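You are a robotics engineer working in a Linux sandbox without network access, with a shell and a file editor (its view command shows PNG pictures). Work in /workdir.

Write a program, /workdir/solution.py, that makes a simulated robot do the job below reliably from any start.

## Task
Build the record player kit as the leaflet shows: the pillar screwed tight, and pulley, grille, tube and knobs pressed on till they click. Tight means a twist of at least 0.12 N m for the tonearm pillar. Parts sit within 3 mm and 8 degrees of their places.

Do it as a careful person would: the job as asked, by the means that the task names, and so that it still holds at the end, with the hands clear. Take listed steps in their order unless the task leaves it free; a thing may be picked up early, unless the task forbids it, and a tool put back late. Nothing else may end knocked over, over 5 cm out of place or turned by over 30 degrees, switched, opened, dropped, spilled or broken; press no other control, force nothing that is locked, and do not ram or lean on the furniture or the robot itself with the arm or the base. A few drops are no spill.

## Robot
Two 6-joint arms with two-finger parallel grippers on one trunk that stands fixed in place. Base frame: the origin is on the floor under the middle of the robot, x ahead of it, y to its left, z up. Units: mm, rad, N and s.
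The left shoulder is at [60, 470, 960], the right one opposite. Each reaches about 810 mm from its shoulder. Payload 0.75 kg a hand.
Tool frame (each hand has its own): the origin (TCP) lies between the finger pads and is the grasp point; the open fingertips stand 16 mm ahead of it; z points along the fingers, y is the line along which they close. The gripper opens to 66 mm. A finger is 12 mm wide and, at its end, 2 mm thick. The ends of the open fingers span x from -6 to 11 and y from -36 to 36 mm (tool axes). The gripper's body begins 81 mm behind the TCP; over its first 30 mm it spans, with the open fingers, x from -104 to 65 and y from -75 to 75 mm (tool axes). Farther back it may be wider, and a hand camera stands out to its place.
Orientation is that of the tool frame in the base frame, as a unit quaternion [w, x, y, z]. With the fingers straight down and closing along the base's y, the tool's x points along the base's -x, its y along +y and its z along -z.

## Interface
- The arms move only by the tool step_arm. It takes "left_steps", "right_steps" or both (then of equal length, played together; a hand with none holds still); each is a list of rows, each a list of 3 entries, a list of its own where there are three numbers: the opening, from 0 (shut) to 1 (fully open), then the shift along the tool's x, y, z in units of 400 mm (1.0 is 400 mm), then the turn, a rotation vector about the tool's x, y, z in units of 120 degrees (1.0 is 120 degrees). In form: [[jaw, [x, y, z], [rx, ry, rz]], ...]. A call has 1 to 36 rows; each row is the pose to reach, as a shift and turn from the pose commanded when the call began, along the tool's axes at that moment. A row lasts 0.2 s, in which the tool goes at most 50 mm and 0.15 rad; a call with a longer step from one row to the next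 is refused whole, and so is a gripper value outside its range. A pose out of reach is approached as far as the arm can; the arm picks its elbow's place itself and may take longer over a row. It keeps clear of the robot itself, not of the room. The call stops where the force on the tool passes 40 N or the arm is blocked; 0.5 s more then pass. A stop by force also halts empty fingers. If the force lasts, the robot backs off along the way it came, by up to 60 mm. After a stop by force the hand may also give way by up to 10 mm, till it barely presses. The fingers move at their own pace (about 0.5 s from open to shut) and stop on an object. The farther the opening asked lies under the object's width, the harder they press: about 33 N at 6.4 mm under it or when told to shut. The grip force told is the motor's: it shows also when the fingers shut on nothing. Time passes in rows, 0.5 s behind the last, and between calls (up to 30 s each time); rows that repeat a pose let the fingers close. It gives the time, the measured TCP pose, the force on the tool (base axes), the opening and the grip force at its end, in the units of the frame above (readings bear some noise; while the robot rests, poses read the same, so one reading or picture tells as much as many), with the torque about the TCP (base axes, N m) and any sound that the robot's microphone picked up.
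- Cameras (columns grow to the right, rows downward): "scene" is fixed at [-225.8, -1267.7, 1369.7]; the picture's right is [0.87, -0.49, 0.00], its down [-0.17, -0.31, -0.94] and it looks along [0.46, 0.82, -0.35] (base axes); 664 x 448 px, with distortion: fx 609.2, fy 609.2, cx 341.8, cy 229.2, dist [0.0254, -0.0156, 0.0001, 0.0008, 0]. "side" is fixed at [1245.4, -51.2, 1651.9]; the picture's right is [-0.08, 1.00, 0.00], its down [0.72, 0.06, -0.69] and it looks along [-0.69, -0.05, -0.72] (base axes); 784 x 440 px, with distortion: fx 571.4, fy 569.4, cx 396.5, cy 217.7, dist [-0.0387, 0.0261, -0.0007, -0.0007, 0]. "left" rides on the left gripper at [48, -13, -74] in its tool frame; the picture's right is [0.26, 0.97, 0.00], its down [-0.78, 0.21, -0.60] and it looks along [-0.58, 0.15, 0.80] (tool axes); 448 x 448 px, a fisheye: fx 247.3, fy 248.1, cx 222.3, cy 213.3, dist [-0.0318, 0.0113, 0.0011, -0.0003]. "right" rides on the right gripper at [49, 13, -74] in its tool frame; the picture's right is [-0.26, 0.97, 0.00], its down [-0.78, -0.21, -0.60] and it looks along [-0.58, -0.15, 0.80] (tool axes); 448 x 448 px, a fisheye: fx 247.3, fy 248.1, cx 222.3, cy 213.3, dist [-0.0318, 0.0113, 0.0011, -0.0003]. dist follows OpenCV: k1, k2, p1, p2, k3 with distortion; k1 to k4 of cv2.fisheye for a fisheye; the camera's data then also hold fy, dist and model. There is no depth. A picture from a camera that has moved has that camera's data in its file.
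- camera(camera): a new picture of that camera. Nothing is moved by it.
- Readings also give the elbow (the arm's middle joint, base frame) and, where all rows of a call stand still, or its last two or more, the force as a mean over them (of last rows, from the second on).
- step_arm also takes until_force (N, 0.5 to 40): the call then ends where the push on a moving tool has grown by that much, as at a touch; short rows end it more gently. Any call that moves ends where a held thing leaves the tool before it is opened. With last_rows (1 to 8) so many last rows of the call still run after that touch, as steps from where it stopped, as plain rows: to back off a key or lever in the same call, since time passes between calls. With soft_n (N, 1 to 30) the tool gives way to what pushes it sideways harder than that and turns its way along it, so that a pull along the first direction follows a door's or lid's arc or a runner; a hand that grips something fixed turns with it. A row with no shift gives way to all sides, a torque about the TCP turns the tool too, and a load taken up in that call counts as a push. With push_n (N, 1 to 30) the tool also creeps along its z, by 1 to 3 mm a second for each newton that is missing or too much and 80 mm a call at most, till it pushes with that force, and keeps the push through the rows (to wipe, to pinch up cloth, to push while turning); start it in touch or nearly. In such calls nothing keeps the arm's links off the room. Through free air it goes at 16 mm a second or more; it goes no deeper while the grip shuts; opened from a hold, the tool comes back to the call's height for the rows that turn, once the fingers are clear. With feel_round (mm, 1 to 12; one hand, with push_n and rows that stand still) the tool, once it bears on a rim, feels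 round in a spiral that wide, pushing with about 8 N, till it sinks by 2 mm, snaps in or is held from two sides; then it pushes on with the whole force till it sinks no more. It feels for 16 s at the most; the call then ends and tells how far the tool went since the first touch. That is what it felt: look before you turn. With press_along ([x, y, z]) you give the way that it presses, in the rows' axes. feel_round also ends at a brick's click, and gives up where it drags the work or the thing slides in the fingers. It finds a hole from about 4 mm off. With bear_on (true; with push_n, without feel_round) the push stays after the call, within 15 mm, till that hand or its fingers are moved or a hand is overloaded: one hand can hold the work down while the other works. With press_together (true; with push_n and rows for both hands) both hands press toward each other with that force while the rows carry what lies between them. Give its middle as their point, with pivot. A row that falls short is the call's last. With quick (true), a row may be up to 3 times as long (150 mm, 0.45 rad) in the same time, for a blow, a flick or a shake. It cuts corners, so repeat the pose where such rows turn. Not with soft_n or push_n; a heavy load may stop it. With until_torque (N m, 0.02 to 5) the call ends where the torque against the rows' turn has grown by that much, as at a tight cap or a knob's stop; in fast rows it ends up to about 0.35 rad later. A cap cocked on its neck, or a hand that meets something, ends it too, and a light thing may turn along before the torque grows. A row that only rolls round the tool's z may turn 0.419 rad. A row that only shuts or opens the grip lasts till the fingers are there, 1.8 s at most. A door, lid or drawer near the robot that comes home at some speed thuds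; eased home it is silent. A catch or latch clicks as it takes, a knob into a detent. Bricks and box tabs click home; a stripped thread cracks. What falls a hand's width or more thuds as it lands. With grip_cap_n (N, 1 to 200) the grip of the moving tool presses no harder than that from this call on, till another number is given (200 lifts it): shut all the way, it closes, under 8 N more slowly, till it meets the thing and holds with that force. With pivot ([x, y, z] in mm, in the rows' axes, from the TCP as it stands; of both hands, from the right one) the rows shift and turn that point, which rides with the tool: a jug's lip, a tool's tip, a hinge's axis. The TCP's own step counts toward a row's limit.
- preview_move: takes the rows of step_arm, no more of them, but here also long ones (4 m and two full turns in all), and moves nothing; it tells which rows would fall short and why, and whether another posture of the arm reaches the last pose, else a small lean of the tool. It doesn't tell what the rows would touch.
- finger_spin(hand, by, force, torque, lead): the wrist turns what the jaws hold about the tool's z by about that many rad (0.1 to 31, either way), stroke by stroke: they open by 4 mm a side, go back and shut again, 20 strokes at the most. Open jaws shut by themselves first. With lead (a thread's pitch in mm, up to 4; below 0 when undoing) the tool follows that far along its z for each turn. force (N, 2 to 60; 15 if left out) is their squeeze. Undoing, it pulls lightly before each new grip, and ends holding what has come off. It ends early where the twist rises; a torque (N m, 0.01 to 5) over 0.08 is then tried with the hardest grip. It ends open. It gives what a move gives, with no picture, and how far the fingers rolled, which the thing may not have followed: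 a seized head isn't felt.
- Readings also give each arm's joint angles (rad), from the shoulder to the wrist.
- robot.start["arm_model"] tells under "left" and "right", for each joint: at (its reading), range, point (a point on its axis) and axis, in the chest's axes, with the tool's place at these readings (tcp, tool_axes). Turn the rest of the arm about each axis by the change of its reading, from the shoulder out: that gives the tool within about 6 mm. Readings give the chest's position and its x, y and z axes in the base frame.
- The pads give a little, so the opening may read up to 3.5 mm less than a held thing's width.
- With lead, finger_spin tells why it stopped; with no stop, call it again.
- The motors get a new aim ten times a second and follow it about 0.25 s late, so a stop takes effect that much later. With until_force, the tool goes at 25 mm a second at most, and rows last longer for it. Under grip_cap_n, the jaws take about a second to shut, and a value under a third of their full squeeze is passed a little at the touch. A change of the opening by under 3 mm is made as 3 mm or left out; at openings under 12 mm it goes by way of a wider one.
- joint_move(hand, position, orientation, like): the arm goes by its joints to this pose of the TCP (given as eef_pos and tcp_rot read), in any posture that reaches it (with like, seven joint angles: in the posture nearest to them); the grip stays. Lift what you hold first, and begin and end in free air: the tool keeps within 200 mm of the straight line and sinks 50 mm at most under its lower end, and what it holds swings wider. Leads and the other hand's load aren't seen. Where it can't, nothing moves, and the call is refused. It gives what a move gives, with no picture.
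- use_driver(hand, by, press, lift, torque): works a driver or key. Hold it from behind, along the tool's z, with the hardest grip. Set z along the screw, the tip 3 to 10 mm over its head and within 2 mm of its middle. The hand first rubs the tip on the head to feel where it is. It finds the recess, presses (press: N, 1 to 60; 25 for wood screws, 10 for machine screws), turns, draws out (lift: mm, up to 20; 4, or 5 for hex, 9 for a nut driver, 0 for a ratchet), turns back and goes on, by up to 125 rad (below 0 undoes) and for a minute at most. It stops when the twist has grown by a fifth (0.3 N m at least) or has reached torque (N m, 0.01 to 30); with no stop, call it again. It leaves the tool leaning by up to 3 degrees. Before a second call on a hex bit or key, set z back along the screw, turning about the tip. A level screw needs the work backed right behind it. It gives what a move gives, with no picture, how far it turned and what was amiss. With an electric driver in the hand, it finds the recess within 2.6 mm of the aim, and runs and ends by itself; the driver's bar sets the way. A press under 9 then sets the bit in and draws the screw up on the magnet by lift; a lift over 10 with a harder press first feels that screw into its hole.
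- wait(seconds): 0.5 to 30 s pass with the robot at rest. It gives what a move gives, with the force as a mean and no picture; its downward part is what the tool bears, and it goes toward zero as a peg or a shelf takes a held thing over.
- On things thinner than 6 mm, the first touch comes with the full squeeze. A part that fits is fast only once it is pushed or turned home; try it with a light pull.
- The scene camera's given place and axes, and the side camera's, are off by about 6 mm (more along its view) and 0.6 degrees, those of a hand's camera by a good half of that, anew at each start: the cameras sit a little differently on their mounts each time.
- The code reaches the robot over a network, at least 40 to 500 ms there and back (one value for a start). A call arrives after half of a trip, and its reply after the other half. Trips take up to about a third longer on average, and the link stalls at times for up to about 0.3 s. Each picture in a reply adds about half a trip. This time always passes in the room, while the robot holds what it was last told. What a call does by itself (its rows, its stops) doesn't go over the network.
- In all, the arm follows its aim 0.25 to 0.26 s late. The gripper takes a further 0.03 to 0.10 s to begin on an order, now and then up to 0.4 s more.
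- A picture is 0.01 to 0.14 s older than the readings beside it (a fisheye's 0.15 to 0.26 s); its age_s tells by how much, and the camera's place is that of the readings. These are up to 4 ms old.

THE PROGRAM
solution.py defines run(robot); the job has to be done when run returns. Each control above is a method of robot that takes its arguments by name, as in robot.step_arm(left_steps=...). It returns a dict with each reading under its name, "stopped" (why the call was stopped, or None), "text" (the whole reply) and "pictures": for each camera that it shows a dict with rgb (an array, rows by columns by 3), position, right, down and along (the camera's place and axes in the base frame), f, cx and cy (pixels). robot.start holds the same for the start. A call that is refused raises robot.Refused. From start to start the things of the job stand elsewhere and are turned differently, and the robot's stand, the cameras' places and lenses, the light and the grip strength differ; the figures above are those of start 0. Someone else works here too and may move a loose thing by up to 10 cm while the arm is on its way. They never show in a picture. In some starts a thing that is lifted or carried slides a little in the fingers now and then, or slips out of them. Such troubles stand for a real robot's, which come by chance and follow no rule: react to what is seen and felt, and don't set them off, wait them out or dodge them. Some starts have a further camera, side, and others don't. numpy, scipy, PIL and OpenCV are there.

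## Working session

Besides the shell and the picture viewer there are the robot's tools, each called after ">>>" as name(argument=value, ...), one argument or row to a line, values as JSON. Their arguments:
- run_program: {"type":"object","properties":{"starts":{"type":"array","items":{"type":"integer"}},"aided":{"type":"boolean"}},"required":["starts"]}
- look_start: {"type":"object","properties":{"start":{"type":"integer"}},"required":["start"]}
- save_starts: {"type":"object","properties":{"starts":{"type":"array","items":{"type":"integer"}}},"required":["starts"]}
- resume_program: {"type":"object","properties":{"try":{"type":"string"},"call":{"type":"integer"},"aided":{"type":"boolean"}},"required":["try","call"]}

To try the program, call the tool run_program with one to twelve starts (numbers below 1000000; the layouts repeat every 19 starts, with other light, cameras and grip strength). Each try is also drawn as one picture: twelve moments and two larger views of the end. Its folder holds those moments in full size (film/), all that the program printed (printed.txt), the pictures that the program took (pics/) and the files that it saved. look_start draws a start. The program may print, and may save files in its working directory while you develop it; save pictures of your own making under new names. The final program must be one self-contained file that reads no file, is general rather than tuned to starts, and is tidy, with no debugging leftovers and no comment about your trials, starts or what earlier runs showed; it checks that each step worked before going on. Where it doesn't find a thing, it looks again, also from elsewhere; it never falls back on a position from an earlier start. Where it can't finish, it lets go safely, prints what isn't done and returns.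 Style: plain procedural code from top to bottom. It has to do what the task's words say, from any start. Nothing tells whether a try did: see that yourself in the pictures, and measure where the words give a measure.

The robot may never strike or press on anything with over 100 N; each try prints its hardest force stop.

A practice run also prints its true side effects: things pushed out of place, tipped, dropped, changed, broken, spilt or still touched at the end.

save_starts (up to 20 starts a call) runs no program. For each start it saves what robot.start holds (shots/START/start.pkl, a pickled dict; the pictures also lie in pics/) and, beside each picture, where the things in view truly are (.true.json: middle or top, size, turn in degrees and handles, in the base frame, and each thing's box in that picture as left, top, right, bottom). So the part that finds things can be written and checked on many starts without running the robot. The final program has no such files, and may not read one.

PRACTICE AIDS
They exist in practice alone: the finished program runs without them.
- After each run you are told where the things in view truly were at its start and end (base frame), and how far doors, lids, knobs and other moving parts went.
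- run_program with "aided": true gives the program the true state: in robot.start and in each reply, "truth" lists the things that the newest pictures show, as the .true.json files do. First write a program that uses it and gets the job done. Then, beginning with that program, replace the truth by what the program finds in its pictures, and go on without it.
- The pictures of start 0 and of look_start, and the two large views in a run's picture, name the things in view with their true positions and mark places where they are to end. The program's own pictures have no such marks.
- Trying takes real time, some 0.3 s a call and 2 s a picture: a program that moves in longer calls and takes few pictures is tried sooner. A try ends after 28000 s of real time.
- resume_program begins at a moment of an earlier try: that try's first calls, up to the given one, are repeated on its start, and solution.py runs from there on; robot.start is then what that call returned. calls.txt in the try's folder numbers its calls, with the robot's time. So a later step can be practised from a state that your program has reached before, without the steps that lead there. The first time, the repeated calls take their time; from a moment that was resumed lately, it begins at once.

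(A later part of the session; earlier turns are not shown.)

View /workdir/v/a.png

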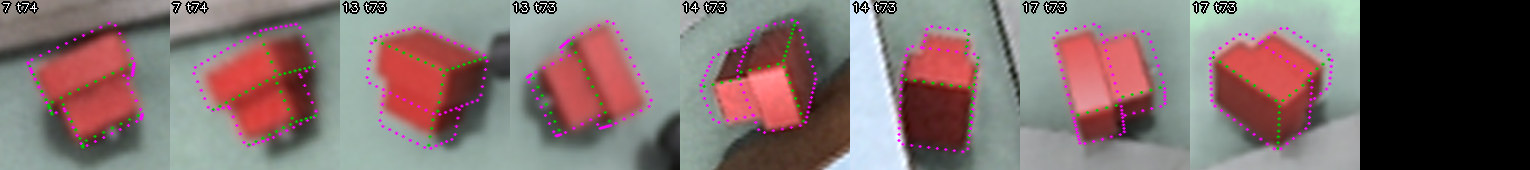

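```bash
cd /workdir && wc -l src/*.py && cat src/10_arm.py
```

```text
  294 src/10_arm.py
  135 src/20_shapes.py
  131 src/25_kit.py
  226 src/30_vision.py
   89 src/40_calibration.py
  175 src/45_finding.py
  167 src/50_moving.py
  165 src/60_planning.py
  363 src/70_handling.py
   12 src/90_run.py
 1757 total
"""Builds the record player kit in the order of its leaflet.

The hand cameras are calibrated on the plinth, the parts are found by fitting their outlines, and the
plinth is slid into reach. Each part is then picked up, stood upright or handed over where that is
needed, put in its place and checked. Units are mm, rad and N; poses are 4 x 4 matrices.
"""
import itertools

import cv2
import numpy as np
from scipy.linalg import block_diag
from scipy.spatial.transform import Rotation

HANDS = ("left", "right")
UP = np.array([0.0, 0.0, 1.0])


# ---------------------------------------------------------------- poses

def make_pose(rotation=None, place=(0.0, 0.0, 0.0)):
    """One pose or an array of them, from rotation matrices and places."""
    rotation = np.eye(3) if rotation is None else np.asarray(rotation)
    place = np.asarray(place, float)
    pose = np.zeros(np.broadcast_shapes(rotation.shape[:-2], place.shape[:-1]) + (4, 4))
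    pose[..., :3, :3] = rotation
    pose[..., :3, 3] = place
    pose[..., 3, 3] = 1.0
    return pose


def shift(x, y, z):
    return make_pose(None, np.stack(np.broadcast_arrays(x, y, z), -1))


def offset(pose, vector):
    """The pose shifted along the base's axes."""
    return make_pose(None, vector) @ pose


def turn(axis, angle):
    """Rotation about "x", "y" or "z", for one angle or an array of them."""
    angle = np.asarray(angle, float)
    i, j = {"x": (1, 2), "y": (2, 0), "z": (0, 1)}[axis]
    pose = np.tile(np.eye(4), angle.shape + (1, 1))
    pose[..., i, i] = pose[..., j, j] = np.cos(angle)
    pose[..., j, i] = np.sin(angle)
    pose[..., i, j] = -np.sin(angle)
    return pose


def from_twist(twist):
    """The pose given by a rotation vector and a shift."""
    return make_pose(cv2.Rodrigues(np.array(twist[:3], float))[0], twist[3:6])


def to_twist(pose):
    return np.concatenate([Rotation.from_matrix(pose[..., :3, :3]).as_rotvec(), pose[..., :3, 3]], -1)


def inverse(pose):
    back = np.swapaxes(pose[..., :3, :3], -1, -2)
    return make_pose(back, -(back @ pose[..., :3, 3:])[..., 0])


def transform(pose, points):
    """Points (n, 3) under one pose or an array of them, or one point under one pose."""
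    points = np.asarray(points)
    if points.ndim == 1:
        return pose[..., :3, :3] @ points + pose[..., :3, 3]
    return points @ np.swapaxes(pose[..., :3, :3], -1, -2) + pose[..., None, :3, 3]


def dot(a, b):
    return np.einsum("...i,...i->...", a, b)


def length(vector):
    return np.sqrt(dot(vector, vector))


def unit(vector):
    return vector / (length(vector)[..., None] + 1e-9)


def heading(vector):
    return np.arctan2(vector[..., 1], vector[..., 0])


def wrap(angle):
    return (angle + np.pi) % (2 * np.pi) - np.pi


def tool_pose(place, bearing=0.0, lean=0.0, spin=0.0, roll=0.0):
    """Fingers down, then leaning toward the bearing and spun about their own axis."""
    return (make_pose(None, place) @ turn("z", bearing) @ turn("y", np.pi - np.asarray(lean))
            @ turn("x", roll) @ turn("z", spin))


# ---------------------------------------------------------------- arm model

UPPER_ARM, ELBOW_CROOK, FOREARM, HAND = np.hypot(300, 60), np.arctan2(60, 300), 300.0, 199.6
JOINT_LOW = np.array([-2.0, -0.9, 0.33, -2.3, 0.3, -2.8])
JOINT_HIGH = np.array([2.0, 1.205, 2.7, 2.3, 2.1, 2.8])
JOINT_FRICTION = np.array([4.0, 13.0, 9.0, 2.5, 3.0, 5.0]) / 1000    # rad by which a joint trails its aim
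JOINT_SAG = np.array([0.0, 2.8, 3.3, 13.0, 13.0, 60.0]) / 1000        # rad per N m of the arm's own weight
JOINT_STIFFNESS = np.array([43.0, 265.0, 227.0, 78.0, 37.0, 10.4])    # N m per rad
PINCH = np.array([2.5, 0.0, 10.0])                                    # the middle of the fingertips in the tool's frame
FINGERTIP = np.array([3.4, 0.0, 15.9])                                # and their very end


def arm_frames(joints):
    """The frames of the six joints and of the tool, seen from the shoulder."""
    q = np.moveaxis(np.asarray(joints), -1, 0)
    links = (turn("z", q[0]), turn("y", q[1]), shift(60, 0, 300) @ turn("y", q[2]),
             shift(0, 0, FOREARM) @ turn("z", q[3]), turn("y", q[4]), turn("z", q[5]), shift(0, 0, HAND))
    return list(itertools.accumulate(links, np.matmul))


def solve_joints(pose):
    """The joints that give a tool pose seen from the shoulder; a straight arm where it is too far."""
    wrist = pose[..., :3, 3] - HAND * pose[..., :3, 2]
    bend = np.arccos(np.clip((dot(wrist, wrist) - UPPER_ARM ** 2 - FOREARM ** 2) / (2 * UPPER_ARM * FOREARM), -1, 1))
    rise = (np.arctan2(length(wrist[..., :2]), wrist[..., 2])
            - np.arctan2(FOREARM * np.sin(bend), UPPER_ARM + FOREARM * np.cos(bend)))
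    rest = turn("y", -rise - bend) @ turn("z", -heading(wrist)) @ pose
    return np.stack([heading(wrist), rise - ELBOW_CROOK, bend + ELBOW_CROOK, heading(rest[..., :3, 2]),
                     np.arccos(np.clip(rest[..., 2, 2], -1, 1)), np.arctan2(rest[..., 2, 1], -rest[..., 2, 0])], -1)


def tool_at(arm, joints):
    """Where the tool truly is at these joint readings."""
    return arm["base"] @ arm_frames(joints + arm["offsets"])[-1]


def joints_for(arm, pose):
    """The joint readings at which the tool truly has this pose."""
    return solve_joints(inverse(arm["base"]) @ pose) - arm["offsets"]


def within_limits(joints):
    """Whether the joints are in range, with the hand's housing clear of the forearm."""
    folded = (joints[..., 4] > 1.7) & (np.abs(joints[..., 5]) > 2.2)
    return np.all((joints > JOINT_LOW) & (joints < JOINT_HIGH), -1) & ~folded


def jacobian(joints, point=(0.0, 0.0, 0.0), frame=6):
    """How each joint moves a point that is fixed in one of the arm's frames (3 x 6, mm per rad)."""
    frames = np.array(arm_frames(joints))
    axes = frames[np.arange(6), :3, [2, 1, 1, 2, 1, 2]]
    moves = np.cross(axes, transform(frames[frame], point) - frames[:6, :3, 3])
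    return moves.T * (np.arange(6) <= frame)


def sag(arm, joints):
    """How far the joints must be aimed past their readings to bear the arm's weight and to give its push."""
    weights = ((7.8, (36, 0, 180), 1), (7.4, (0, 0, 150), 2), (8.8, (-5, 0, 80), 5))
    own = sum(weight * jacobian(joints, point, frame)[2] for weight, point, frame in weights)
    return (own * JOINT_SAG + arm["push"] @ jacobian(joints + arm["offsets"], PINCH) / JOINT_STIFFNESS) / 1000


# ---------------------------------------------------------------- motion

JAW_OPEN = 66.0


def read_pose(reply, hand):
    w, x, y, z = reply[hand + "_tcp_rot"]
    return make_pose(Rotation.from_quat([x, y, z, w]).as_matrix(), reply[hand + "_eef_pos"])


def camera_pose(picture):
    axes = np.array([picture["right"], picture["down"], picture["along"]]).T
    return make_pose(Rotation.from_matrix(axes).as_matrix(), picture["position"])


def new_arm(robot, hand):
    """What is known of an arm before it is calibrated."""
    start = robot.start
    shoulder = make_pose(None, np.round(np.add(start["chest position"], start["arm_model"][hand]["point"][1])))
    picture = start["pictures"].get(hand) or robot.camera(camera=hand)["pictures"][hand]
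    mount = inverse(read_pose(start, hand)) @ camera_pose(picture)
    return {"hand": hand, "shoulder": shoulder, "given_mount": mount, "base": shoulder, "mount": mount,
            "offsets": np.zeros(6), "errors": np.zeros(17), "jaw": JAW_OPEN, "push": np.zeros(3),
            "way": np.zeros(6), "gain": 0.003, "held": None, "parked": True}


def note_readings(cell, reply):
    cell["reply"] = reply
    cell["clicks"] += any(sound in str(reply.get("heard")) for sound in ("snap", "click"))
    for hand in HANDS:
        arm = cell[hand]
        arm["read"] = read_pose(reply, hand)
        arm["joints"] = solve_joints(inverse(arm["shoulder"]) @ arm["read"])
        arm["tool"] = tool_at(arm, arm["joints"])
        arm["width"] = reply[hand + "_gripper_width"]
        arm["load"], arm["twist"] = reply[hand + "_ft_force"][2], reply[hand + "_torque"][2]


def jump(cell, hand, joints):
    """Go to these joints by an absolute move, after which the arm's aim is known exactly."""
    arm = cell[hand]
    aim = joints + sag(arm, joints)
    pose = arm["shoulder"] @ arm_frames(aim)[-1]
    x, y, z, w = Rotation.from_matrix(pose[:3, :3]).as_quat().tolist()
    mirror = np.array([-1, 1, 1, -1, 1, -1]) if hand == "left" else 1
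    reply = cell["robot"].joint_move(hand=hand, position=pose[:3, 3].tolist(), orientation=[w, x, y, z],
                                     like=np.insert(aim * mirror, 2, 0.0).tolist())
    arm["aim"], arm["way"], arm["astray"] = aim, np.sign(joints - arm["joints"]), False
    note_readings(cell, reply)


def short_steps(start, aims):
    """The aims, with more between them where a step is longer than a row may be."""
    steps, ahead = [start], list(aims)[::-1]
    while ahead:
        move = to_twist(inverse(arm_frames(steps[-1])[-1]) @ arm_frames(ahead[-1])[-1])
        if length(move[:3]) < (0.146 if np.abs(np.delete(move, 2)).max() > 1e-9 else 0.41) and length(move[3:]) < 49:
            steps.append(ahead.pop())
        else:
            ahead.append((steps[-1] + ahead[-1]) / 2)
    return np.array(steps[1:])


def play(cell, hand, aims, **options):
    """Aim an arm's joints row by row. Tells whether all rows ran in full; if not, the robot has moved the aim itself."""
    arm = cell[hand]
    steps = short_steps(arm["aim"], np.clip(aims, JOINT_LOW - 0.2, JOINT_HIGH + [0.2, 0.01, 0.2, 0.2, 0.08, 0.2]))
    for chunk in np.array_split(steps, -(-len(steps) // 36)):
        moves = to_twist(inverse(arm_frames(arm["aim"])[-1]) @ arm_frames(chunk)[-1])
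        rows = [[float(np.clip(arm["jaw"] / JAW_OPEN, 0, 1)), (move[3:] / 400).tolist(), (move[:3] / np.radians(120)).tolist()]
                for move in moves.round(8)]
        arm["aim"] = chunk[-1]
        note_readings(cell, cell["robot"].step_arm(**{hand + "_steps": rows}, **options))
        if cell["reply"]["stopped"] or "out of reach" in cell["reply"]["text"]:
            arm["aim"], arm["astray"] = arm["joints"], True
            return False
    return True


def aims_along(arm, path, afresh=False):
    """The aims that lead the joints along a path in spite of their sag and friction. Unless they start afresh,
    they keep whatever lead the aim has on the joints beyond these two."""
    aims, last = [], arm["joints"]
    lead = 0 if afresh else arm["aim"] - last - sag(arm, last) - JOINT_FRICTION * arm["way"]
    for joints in path:
        arm["way"] = np.clip(arm["way"] + (joints - last) / 0.0004, -1, 1)
        aims.append(joints + lead + sag(arm, joints) + JOINT_FRICTION * arm["way"])
        last = joints
    return aims


def paced(path, pace):
    """Rows along a finely given path of joints, up to pace mm long, that start and end gently."""
    poses = arm_frames(path)[-1]
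    moves = to_twist(inverse(poses[:-1]) @ poses[1:])
    clock = np.r_[0, np.cumsum(np.maximum(length(moves[:, :3]) / 0.135, length(moves[:, 3:]) / pace) + 1e-9)]
    rows = np.arange(1, int(clock[-1]) + 4)
    speeds = np.minimum(np.minimum(rows / 2, (rows[::-1] / 3) ** 2), 1)
    return np.transpose([np.interp(np.cumsum(speeds) / speeds.sum() * clock[-1], clock, joint) for joint in path.T])


def straight_path(arm, goal, count=21):
    """Joints along the straight way from where the tool is to a goal."""
    twist = to_twist(inverse(arm["tool"]) @ goal)
    return joints_for(arm, np.array([arm["tool"] @ from_twist(twist * share) for share in np.linspace(0, 1, count)]))


def glide(cell, hand, goal, pace=20, afresh=False):
    """Lead the tool straight to a pose. Tells whether nothing stopped it."""
    arm = cell[hand]
    return play(cell, hand, aims_along(arm, paced(straight_path(arm, goal), pace), afresh))


def steer(cell, hand, goal, point, axis, pace, force):
    """Edge a point of the tool along an axis to its goal, a step at a time, while the wrist keeps it in line.
    It gives up where the tool bears down with some force or falls behind. Gives how far the point still has to go."""
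    arm, ease, across = cell[hand], np.array([0, 0, 0.02, 1, 1, 0]), np.eye(3) - np.outer(axis, axis)
    miss = transform(goal, point) - transform(arm["tool"], point)
    due, free_loads = miss @ axis, [max(arm["load"], 2)]
    while 0.6 < miss @ axis < due + 12 - 10 * axis[2] and arm["load"] < np.median(free_loads) + force:
        before, stride = miss @ axis, np.clip(miss @ axis, 1.5, pace)
        moves = across @ jacobian(arm["joints"] + arm["offsets"], point)
        sideways = 0.45 * ease * (np.linalg.solve(moves * ease @ moves.T + 200 * np.eye(3), across @ miss) @ moves)
        onward = joints_for(arm, offset(arm["tool"], stride * axis)) - arm["joints"]
        due -= stride if play(cell, hand, [arm["aim"] + onward + np.clip(sideways, -0.01, 0.01)]) else np.inf
        miss = transform(goal, point) - transform(arm["tool"], point)
        if before - miss @ axis > 0.6 * stride:
            free_loads.append(arm["load"])
    return miss @ axis


def park_joints(arm):
    side = np.sign(arm["shoulder"][1, 3])
    return joints_for(arm, tool_pose([350, 520 * side, 1000], 0.17 * side))
```

```bash
cd /workdir && cat src/20_shapes.py src/25_kit.py
```

```text
# ---------------------------------------------------------------- shapes

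SKY, PAPER, GREY, METAL, STEEL, DARK, CREAM, RED, ORANGE, BRASS, YELLOW, BLUE, GLASS = range(13)
LOOKS = np.array([    # by finish: hue and its spread (degrees), ranges of saturation and brightness, credit for white glare
    [208, 15, 0.05, 0.34, 0.42, 2.0, 0.85],
    [0, 45, -0.01, 0.3, 0.2, 2.0, 1.0],
    [0, 0, -0.03, 0.03, 0.2, 0.65, 0.6],
    [170, 40, -0.06, 0.12, 0.2, 2.0, 1.0],
    [250, 30, -0.05, 0.2, 0.0, 0.42, 0.8],
    [230, 30, -0.03, 0.15, 0.0, 0.37, 0.15],
    [42, 12, 0.04, 0.38, 0.28, 2.0, 0.8],
    [3, 8, 0.33, 1.0, 0.22, 2.0, 0.3],
    [25, 6, 0.4, 1.0, 0.3, 2.0, 0.3],
    [44, 9, 0.45, 1.0, 0.2, 2.0, 0.4],
    [54, 10, 0.3, 1.0, 0.45, 2.0, 0.4],
    [221, 8, 0.38, 1.0, 0.22, 2.0, 0.3]], np.float32)
SOLID = np.dtype([("frame", float, (4, 4)), ("half", float, 3), ("corner", float), ("finish", int)])
EDGE = np.dtype([("point", float, 3), ("along", float, 3), ("out", float, 3), ("face", float, 3),
                 ("other face", float, 3), ("sharp", bool), ("finish", int), ("bevel", float)])
SKIN = np.dtype([("point", float, 3), ("out", float, 3), ("finish", int)])
HERE, NO_SOLIDS = np.eye(4), np.zeros(0, SOLID)


def spaced(low, high, step):
    count = int(np.ceil((high - low) / step - 1e-6))
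    return low + (high - low) * (np.arange(count) + 0.5) / max(count, 1)


def level(angle):
    return np.stack([np.cos(angle), np.sin(angle), 0 * angle], -1)


def records(kind, frame, points, *fields):
    """A table of edge or skin samples, with its points and directions taken out of their frame."""
    table = np.zeros(len(points), kind)
    table["point"] = transform(frame, points)
    for name, field in zip(kind.names[1:], fields):
        table[name] = field @ frame[:3, :3].T if kind[name].shape else field
    return table


def outline(half_x, half_y, corner, step):
    """Points and outward normals round a rectangle with rounded corners."""
    core = np.array([half_x - corner, half_y - corner, 0])
    normals = [level(spaced(0, 2 * np.pi, min(step / corner, 0.7)))] if corner else []
    points = [np.sign(normal) * core + corner * normal for normal in normals]
    for normal in np.round(level(np.arange(4) * np.pi / 2)):
        along = np.abs(np.cross(UP, normal))
        points.append(normal * (core + corner) + np.outer(spaced(-core @ along, core @ along, step), along))
        normals.append(np.tile(normal, (len(points[-1]), 1)))
    return np.vstack(points), np.vstack(normals)


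def block(finish, half_x, half_y, low, high, frame=HERE, corner=0.0, bevel=0.8):
    """A solid with samples of its edges and of its skin."""
    step = max(2.5, (half_x + half_y) / 40)
    core = np.array([half_x - corner, half_y - corner, 0])
    solid = np.array([(frame @ shift(0, 0, (low + high) / 2), (half_x, half_y, (high - low) / 2), corner, finish)], SOLID)
    rim, out = outline(half_x, half_y, corner, step)
    edges, skin = [], []
    for z, cap in ((low, -UP), (high, UP)):
        edges.append(records(EDGE, frame, rim + z * UP, np.cross(UP, out), out + cap, out, cap, True, finish, bevel))
        skin += [records(SKIN, frame, rim[::skip] * share + z * UP, cap, finish) for skip, share in ((2, 0.85), (3, 0.6))]
    facet = np.pi / (32 if corner else 4)
    angles = spaced(0, 2 * np.pi, 2 * facet)
    for z in spaced(low, high, step):
        points = np.sign(level(angles)) * core + corner * level(angles) + z * UP
        edges.append(records(EDGE, frame, points, UP, level(angles), level(angles - facet), level(angles + facet),
                             not corner, finish, 0 if corner else bevel))
    skin += [records(SKIN, frame, rim[::2] + z * UP, out[::2], finish) for z in spaced(low, high, 2 * step)]
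    shown = slice(0 if finish == GLASS else None)
    return {"solids": solid, "edges": np.concatenate(edges)[shown], "skin": np.concatenate(skin)[shown],
            "hull": np.vstack([table["point"][::2] for table in edges[:2] + skin[4:]])}


def rod(finish, radius, low, high, frame=HERE, bevel=0.8):
    return block(finish, radius, radius, low, high, frame, radius, bevel)


def mark(finish, half_x, half_y, corner, frame, side=1):
    """The border of a patch on a face, or with side -1 of a hole in it."""
    rim, out = outline(half_x, half_y, corner, max(2.5, (half_x + half_y) / 40))
    return {"edges": records(EDGE, frame, rim, np.cross(UP, out), side * out, UP, -UP, True, finish)}


def bore(finish, radius, x, y, z, frame=HERE):
    return mark(finish, radius, radius, radius, frame @ shift(x, y, z), -1)


def patch(finish, half_x, half_y, corner, frame):
    return {**mark(finish, half_x, half_y, corner, frame), "skin": block(finish, half_x, half_y, 0, 0, frame)["skin"]}


def plain(piece):
    """The piece as an obstacle only."""
    return {"solids": piece["solids"], "hull": piece["hull"]}


def gaps(solids, points):
    """The signed distance from each solid to each point."""
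    return gaps_within(solids, transform(inverse(solids["frame"]), points))


def gaps_within(solids, local):
    beyond = np.abs(local) - solids["half"][:, None]
    corner = solids["corner"][:, None]
    x, y, z = beyond[..., 0] + corner, beyond[..., 1] + corner, beyond[..., 2]
    flat = np.hypot(np.maximum(x, 0), np.maximum(y, 0)) + np.minimum(np.maximum(x, y), 0) - corner
    return np.hypot(np.maximum(flat, 0), np.maximum(z, 0)) + np.minimum(np.maximum(flat, z), 0)


def join(*pieces):
    """One shape from pieces, without the samples that lie on or in another piece."""
    shape = {key: np.concatenate([piece[key] for piece in pieces if key in piece]) for key in ("solids", "hull")}
    for key in ("edges", "skin"):
        table = np.concatenate([piece[key] for piece in pieces if key in piece])
        shape[key] = table[(gaps(opaque(shape["solids"]), table["point"]) < 0.05).sum(0) < 2]
    return shape


def moved(shape, pose):
    tables = {key: records(shape[key].dtype, pose, *[shape[key][field] for field in shape[key].dtype.names]) for key in ("edges", "skin")}
    return {"solids": placed(shape["solids"], pose), "hull": transform(pose, shape["hull"]), **tables}


def opaque(solids):
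    return solids[solids["finish"] != GLASS]


def placed(solids, pose):
    solids = solids.copy()
    solids["frame"] = pose @ solids["frame"]
    return solids


# ---------------------------------------------------------------- the kit

TABLE, TRAY_HEIGHT, PLINTH_HEIGHT = 740.0, 6.0, 40.0
FLIP, ALONG_Y, ACROSS = turn("x", np.pi), turn("x", -np.pi / 2), turn("z", np.pi / 2)
HOLES = {"motor": (13.4, -105, -36), "bush": (9.4, -55, 0), "pillar": (4.3, 55, 62),
         "speaker": (13.5, 112, 72), "tube": (7.4, 112, 5)}    # radius and place in the plinth's top
POST, REST_SLOT, KNOB_SHAFTS = shift(-92, -17.3, 0), shift(55, -28, 0), (shift(117, -40, 0), shift(117, -84, 0))
LEAFLET_PAGE = turn("y", -1.045) @ shift(153, 0, 0)


def tray(rings, *others):
    """A tray with its holders. A ring is given by its place, radius and height."""
    return join(block(GREY, 150, 125, -TRAY_HEIGHT, 0, corner=12), *others,
                *[rod(GREY, radius, 0, height, shift(x, y, 0)) for x, y, radius, height in rings],
                *[bore(GREY, radius - 4, x, y, height) for x, y, radius, height in rings])


def ring(finish, radius, inner, height, bevel):
    return join(rod(finish, radius, 0, height, bevel=bevel), bore(finish, inner, 0, 0, height), bore(finish, inner, 0, 0, 0, FLIP))


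SHAPES = {
    "plinth": join(
        plain(block(SKY, 150, 110, 8 - PLINTH_HEIGHT, 0, corner=16)), patch(SKY, 149, 109, 15.5, HERE),
        mark(SKY, 7.4, 5.4, 0, REST_SLOT, -1), *[bore(SKY, *hole, 0) for hole in HOLES.values()],
        plain(rod(METAL, 6, 0, 12, POST)), plain(rod(METAL, 2.5, 12, 24, POST)),
        *[plain(rod(METAL, radius, 0, top, shaft)) for shaft in KNOB_SHAFTS for radius, top in ((6.6, 3), (3, 14))]),
    "left tray": tray([(-110, 85, 13, 19), (-110, 0, 8.7, 21), (-110, -85, 17, 21)], plain(rod(GREY, 20, 0, 14, shift(50, 0, 0)))),
    "right tray": tray([(114, 30, 8.2, 13), (114, -30, 11, 11), (114, -93, 17.4, 15)],
                       *[block(GREY, 11, 2, 0, 16, shift(39, y, 0)) for y in (-39, -21)],
                       *[plain(block(GREY, 8, 2, 0, 13, shift(39, y, 0))) for y in (21, 39)],
                       *[plain(block(GREY, 5, 2.5, 0, 18, shift(-41, y, 0))) for y in (87, 103)],
                       plain(rod(GREY, 10, 0, 10, shift(52, 95, 0)))),
    "leaflet": join(plain(block(PAPER, 156, 214, -80, 0, LEAFLET_PAGE)), patch(PAPER, 153, 211, 0, LEAFLET_PAGE)),
    "robot": join(block(DARK, 170, 600, 750, 835)),
    "motor": join(rod(BLUE, 15, 0, 9, bevel=1), rod(METAL, 11.9, -19.6, 0), rod(METAL, 1.8, 9, 21.4)),
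    "bush": join(ring(BRASS, 14, 4.7, 9, 0.6), rod(BRASS, 7.9, -18, 0), bore(BRASS, 4.7, 0, 0, 18, FLIP)),
    "idler": ring(RED, 15, 3.2, 11, 1),
    "pulley": ring(BRASS, 7, 2.6, 14, 1),
    "hub": join(rod(CREAM, 25, 0, 16, bevel=0.5), rod(METAL, 3.4, -20, 0), rod(METAL, 3.4, 16, 38), rod(METAL, 2, 38, 40)),
    "platter": join(rod(DARK, 84.5, 0, 10), bore(DARK, 15.6, 36, 0, 10), bore(DARK, 15.6, -36, 0, 10), bore(DARK, 4.8, 0, 0, 10)),
    "adapter": ring(YELLOW, 19, 4.1, 11, 1.6),
    "rest": join(block(DARK, 9, 7, 0, 47), block(DARK, 6, 4, -14, 0),
                 *[block(DARK, 2.2, 7, 47, 56, shift(x, 0, 0)) for x in (-6.8, 6.8)]),
    "pillar": join(rod(METAL, 11.5, 0, 43, bevel=1), rod(METAL, 2.5, -11.5, 0), rod(METAL, 2, 43, 58)),
    "tonearm": join(
        rod(DARK, 11, -8, 8), bore(DARK, 3.5, 0, 0, 8), rod(METAL, 3.8, -121, -11, ALONG_Y),
        rod(DARK, 7, 15, 18, ALONG_Y), rod(METAL, 3.7, 11, 44, ALONG_Y),
        block(DARK, 10.6, 14.5, -3, 3, shift(0, -135.5, 0), 3), mark(DARK, 6.5, 9.3, 0, shift(0, -136, 3), -1)),
    "counterweight": ring(STEEL, 12, 4.5, 18, 1.5),
    "cartridge": join(block(RED, 9, 12, 0, 12, bevel=1.1), block(RED, 5.5, 8.5, -12, 0)),
    "tube": join(rod(DARK, 11, 0, 12), rod(DARK, 5.9, -10, 0), rod(METAL, 6.5, 12, 38), rod(GLASS, 10, 12, 55)),
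    "speaker": join(rod(DARK, 21, 0, 9, bevel=1.2), rod(METAL, 12, -14, 0)),
    "grille": join(rod(CREAM, 25, 0, 14, bevel=0.5), bore(CREAM, 22, 0, 0, 0, FLIP)),
    "knob": join(rod(ORANGE, 11, 0, 16), bore(ORANGE, 4, 0, 0, 0, FLIP)),
}


def part(parent, seat, depth, grips, tilts, spins=None, click=False, reversible=False):
    """A part slides down its own z by depth into its seat on its parent. A grip is a frame whose y the
    fingers close along, and a width. On a level floor the part rests at one of its tilts and, unless it
    is round, at one of its spins. These angles are degrees."""
    grips = [(shift(0, 0, frame) if np.isscalar(frame) else frame, width) for frame, width in grips]
    return {"parent": parent, "seat": seat, "depth": depth, "grips": grips, "tilts": np.radians(tilts),
            "spins": np.radians(spins or [0]), "round": spins is None, "click": click, "reversible": reversible}


def in_hole(name):
    return shift(*HOLES[name][1:], 0)


KIT = {    # in the order of the leaflet
    "motor": part("plinth", in_hole("motor"), 20, [(4.5, 30), (-9, 24)], (0, 81)),
    "bush": part("plinth", in_hole("bush"), 18, [(4.5, 28), (-9, 16)], (0, 71, 180)),
    "pulley": part("motor", shift(0, 0, 10), 11.5, [(7, 14)], (0, 90), click=True, reversible=True),
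    "idler": part("plinth", POST @ shift(0, 0, 12), 12, [(5.5, 30)], (0, 90), reversible=True),
    "hub": part("bush", shift(0, 0, 9), 20, [(8, 50), (28, 7), (-11, 7)], (0, 44, 90, 134)),
    "platter": part("hub", shift(0, 0, 16), 24, [(shift(0, 0, 5) @ ACROSS, 43)], (0,), (0,)),
    "adapter": part("platter", shift(0, 0, 10), 14, [(5.5, 38)], (0, 90), reversible=True),
    "rest": part("plinth", REST_SLOT, 14, [(34, 14), (shift(0, 0, 40) @ ACROSS, 18)], (0, 90), (0, 90)),
    "pillar": part("plinth", in_hole("pillar"), 11.5, [(33, 23), (22, 23)], (0, 90)),
    "tonearm": part("pillar", shift(0, 0, 51), 15, [(shift(0, y, 0) @ turn("z", side * np.pi / 2), width)
                                                    for y, width in ((0, 22), (-35, 8)) for side in (1, -1)], (0,), (0,)),
    "counterweight": part("tonearm", ALONG_Y @ shift(0, 0, 18), 26, [(9, 24)], (0, 90), reversible=True),
    "cartridge": part("tonearm", shift(0, -136, 3), 12, [(shift(0, 0, 6) @ ACROSS, 18), (6, 24)], (0, 74, 90, 180), (0, 90)),
    "tube": part("plinth", in_hole("tube"), 10, [(7, 22), (28, 20)], (0, 91), click=True),
    "speaker": part("plinth", in_hole("speaker"), 14, [(4.5, 42), (-7, 24)], (0, 57, 180)),
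    "grille": part("speaker", shift(0, 0, 1), 8, [(7, 50)], (0, 90, 180), click=True),
    "knob 1": part("plinth", KNOB_SHAFTS[0] @ shift(0, 0, 3), 11, [(8, 22)], (0, 90, 180), click=True),
    "knob 2": part("plinth", KNOB_SHAFTS[1] @ shift(0, 0, 3), 11, [(8, 22)], (0, 90, 180), click=True),
}
SEARCH_ORDER = ("platter", "adapter", "idler", "motor", "bush", "knob 1", "knob 2", "cartridge", "hub", "grille",
                "tonearm", "rest", "pulley", "speaker", "tube", "counterweight", "pillar")    # the most distinct first


# ---------------------------------------------------------------- the gripper

FINGER = np.array([    # sections of a finger: z, least and most x, inner and outer y from the pad
    [15.9, -1.7, 8.5, 0.0, 2.5],
    [0.0, -6.3, 11.5, 0.0, 9.5],
    [-38.0, -20.0, 19.0, 4.0, 28.0],
    [-53.0, -26.0, 27.0, 6.0, 33.0],
    [-75.0, -25.0, 25.0, 0.0, 40.0]])


def finger_sections(heights, width):
    """The corners of both fingers at these tool heights: finger, height, corner, xyz."""
    low, high, inner, outer = (np.interp(-heights, -FINGER[:, 0], column) for column in FINGER.T[1:])
    corners = np.array([(x, y + width / 2, heights) for x, y in ((low, inner), (high, inner), (high, outer), (low, outer))])
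    return corners.transpose(2, 0, 1) * np.array([[1, 1, 1], [1, -1, 1]])[:, None, None]


def hand_points(width):
    """Points all over the hand, the denser the nearer they are to the fingertips."""
    corners = finger_sections(np.array([15.9, 11, 5, -2, -10, -19, -29, -40, -53, -65]), width)
    rail = itertools.product((-25, 25), range(-75, 76, 15), (-75, -102))
    housing = [(x, y, z) for y in range(-26, 27, 13)
               for x, z in ((-45, -98), (-64, -98), (-82, -98), (-100, -98), (-109, -110), (-117, -122), (46, -72), (66, -72), (66, -95))]
    wrist = itertools.product((-35, 35), (-35, 35), (-150, -230))
    return np.vstack([corners.reshape(-1, 3), (corners + np.roll(corners, 1, 2)).reshape(-1, 3) / 2, [*rail, *housing, *wrist]])


def fingertip_shape():
    """The outline that the tips of the open fingers show to their own camera."""
    lines = np.array([[(-1.7, 33, 15.9), (-8, 34.5, -5), (-1, 0, 0)], [(-1.7, 33, 15.9), (8, 33, 15.9), (0, 0, 1)],
                      [(8.4, 35, 15.9), (12.3, 45, -5), (0, 1, 0)]])
    edges = [records(EDGE, HERE, np.linspace(start, end, 10)[1:-1], unit(end - start), out, -UP, UP, True, DARK)
             for start, end, out in np.vstack([lines, lines * [1, -1, 1]])]
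    return {"solids": NO_SOLIDS, "edges": np.concatenate(edges)}
```

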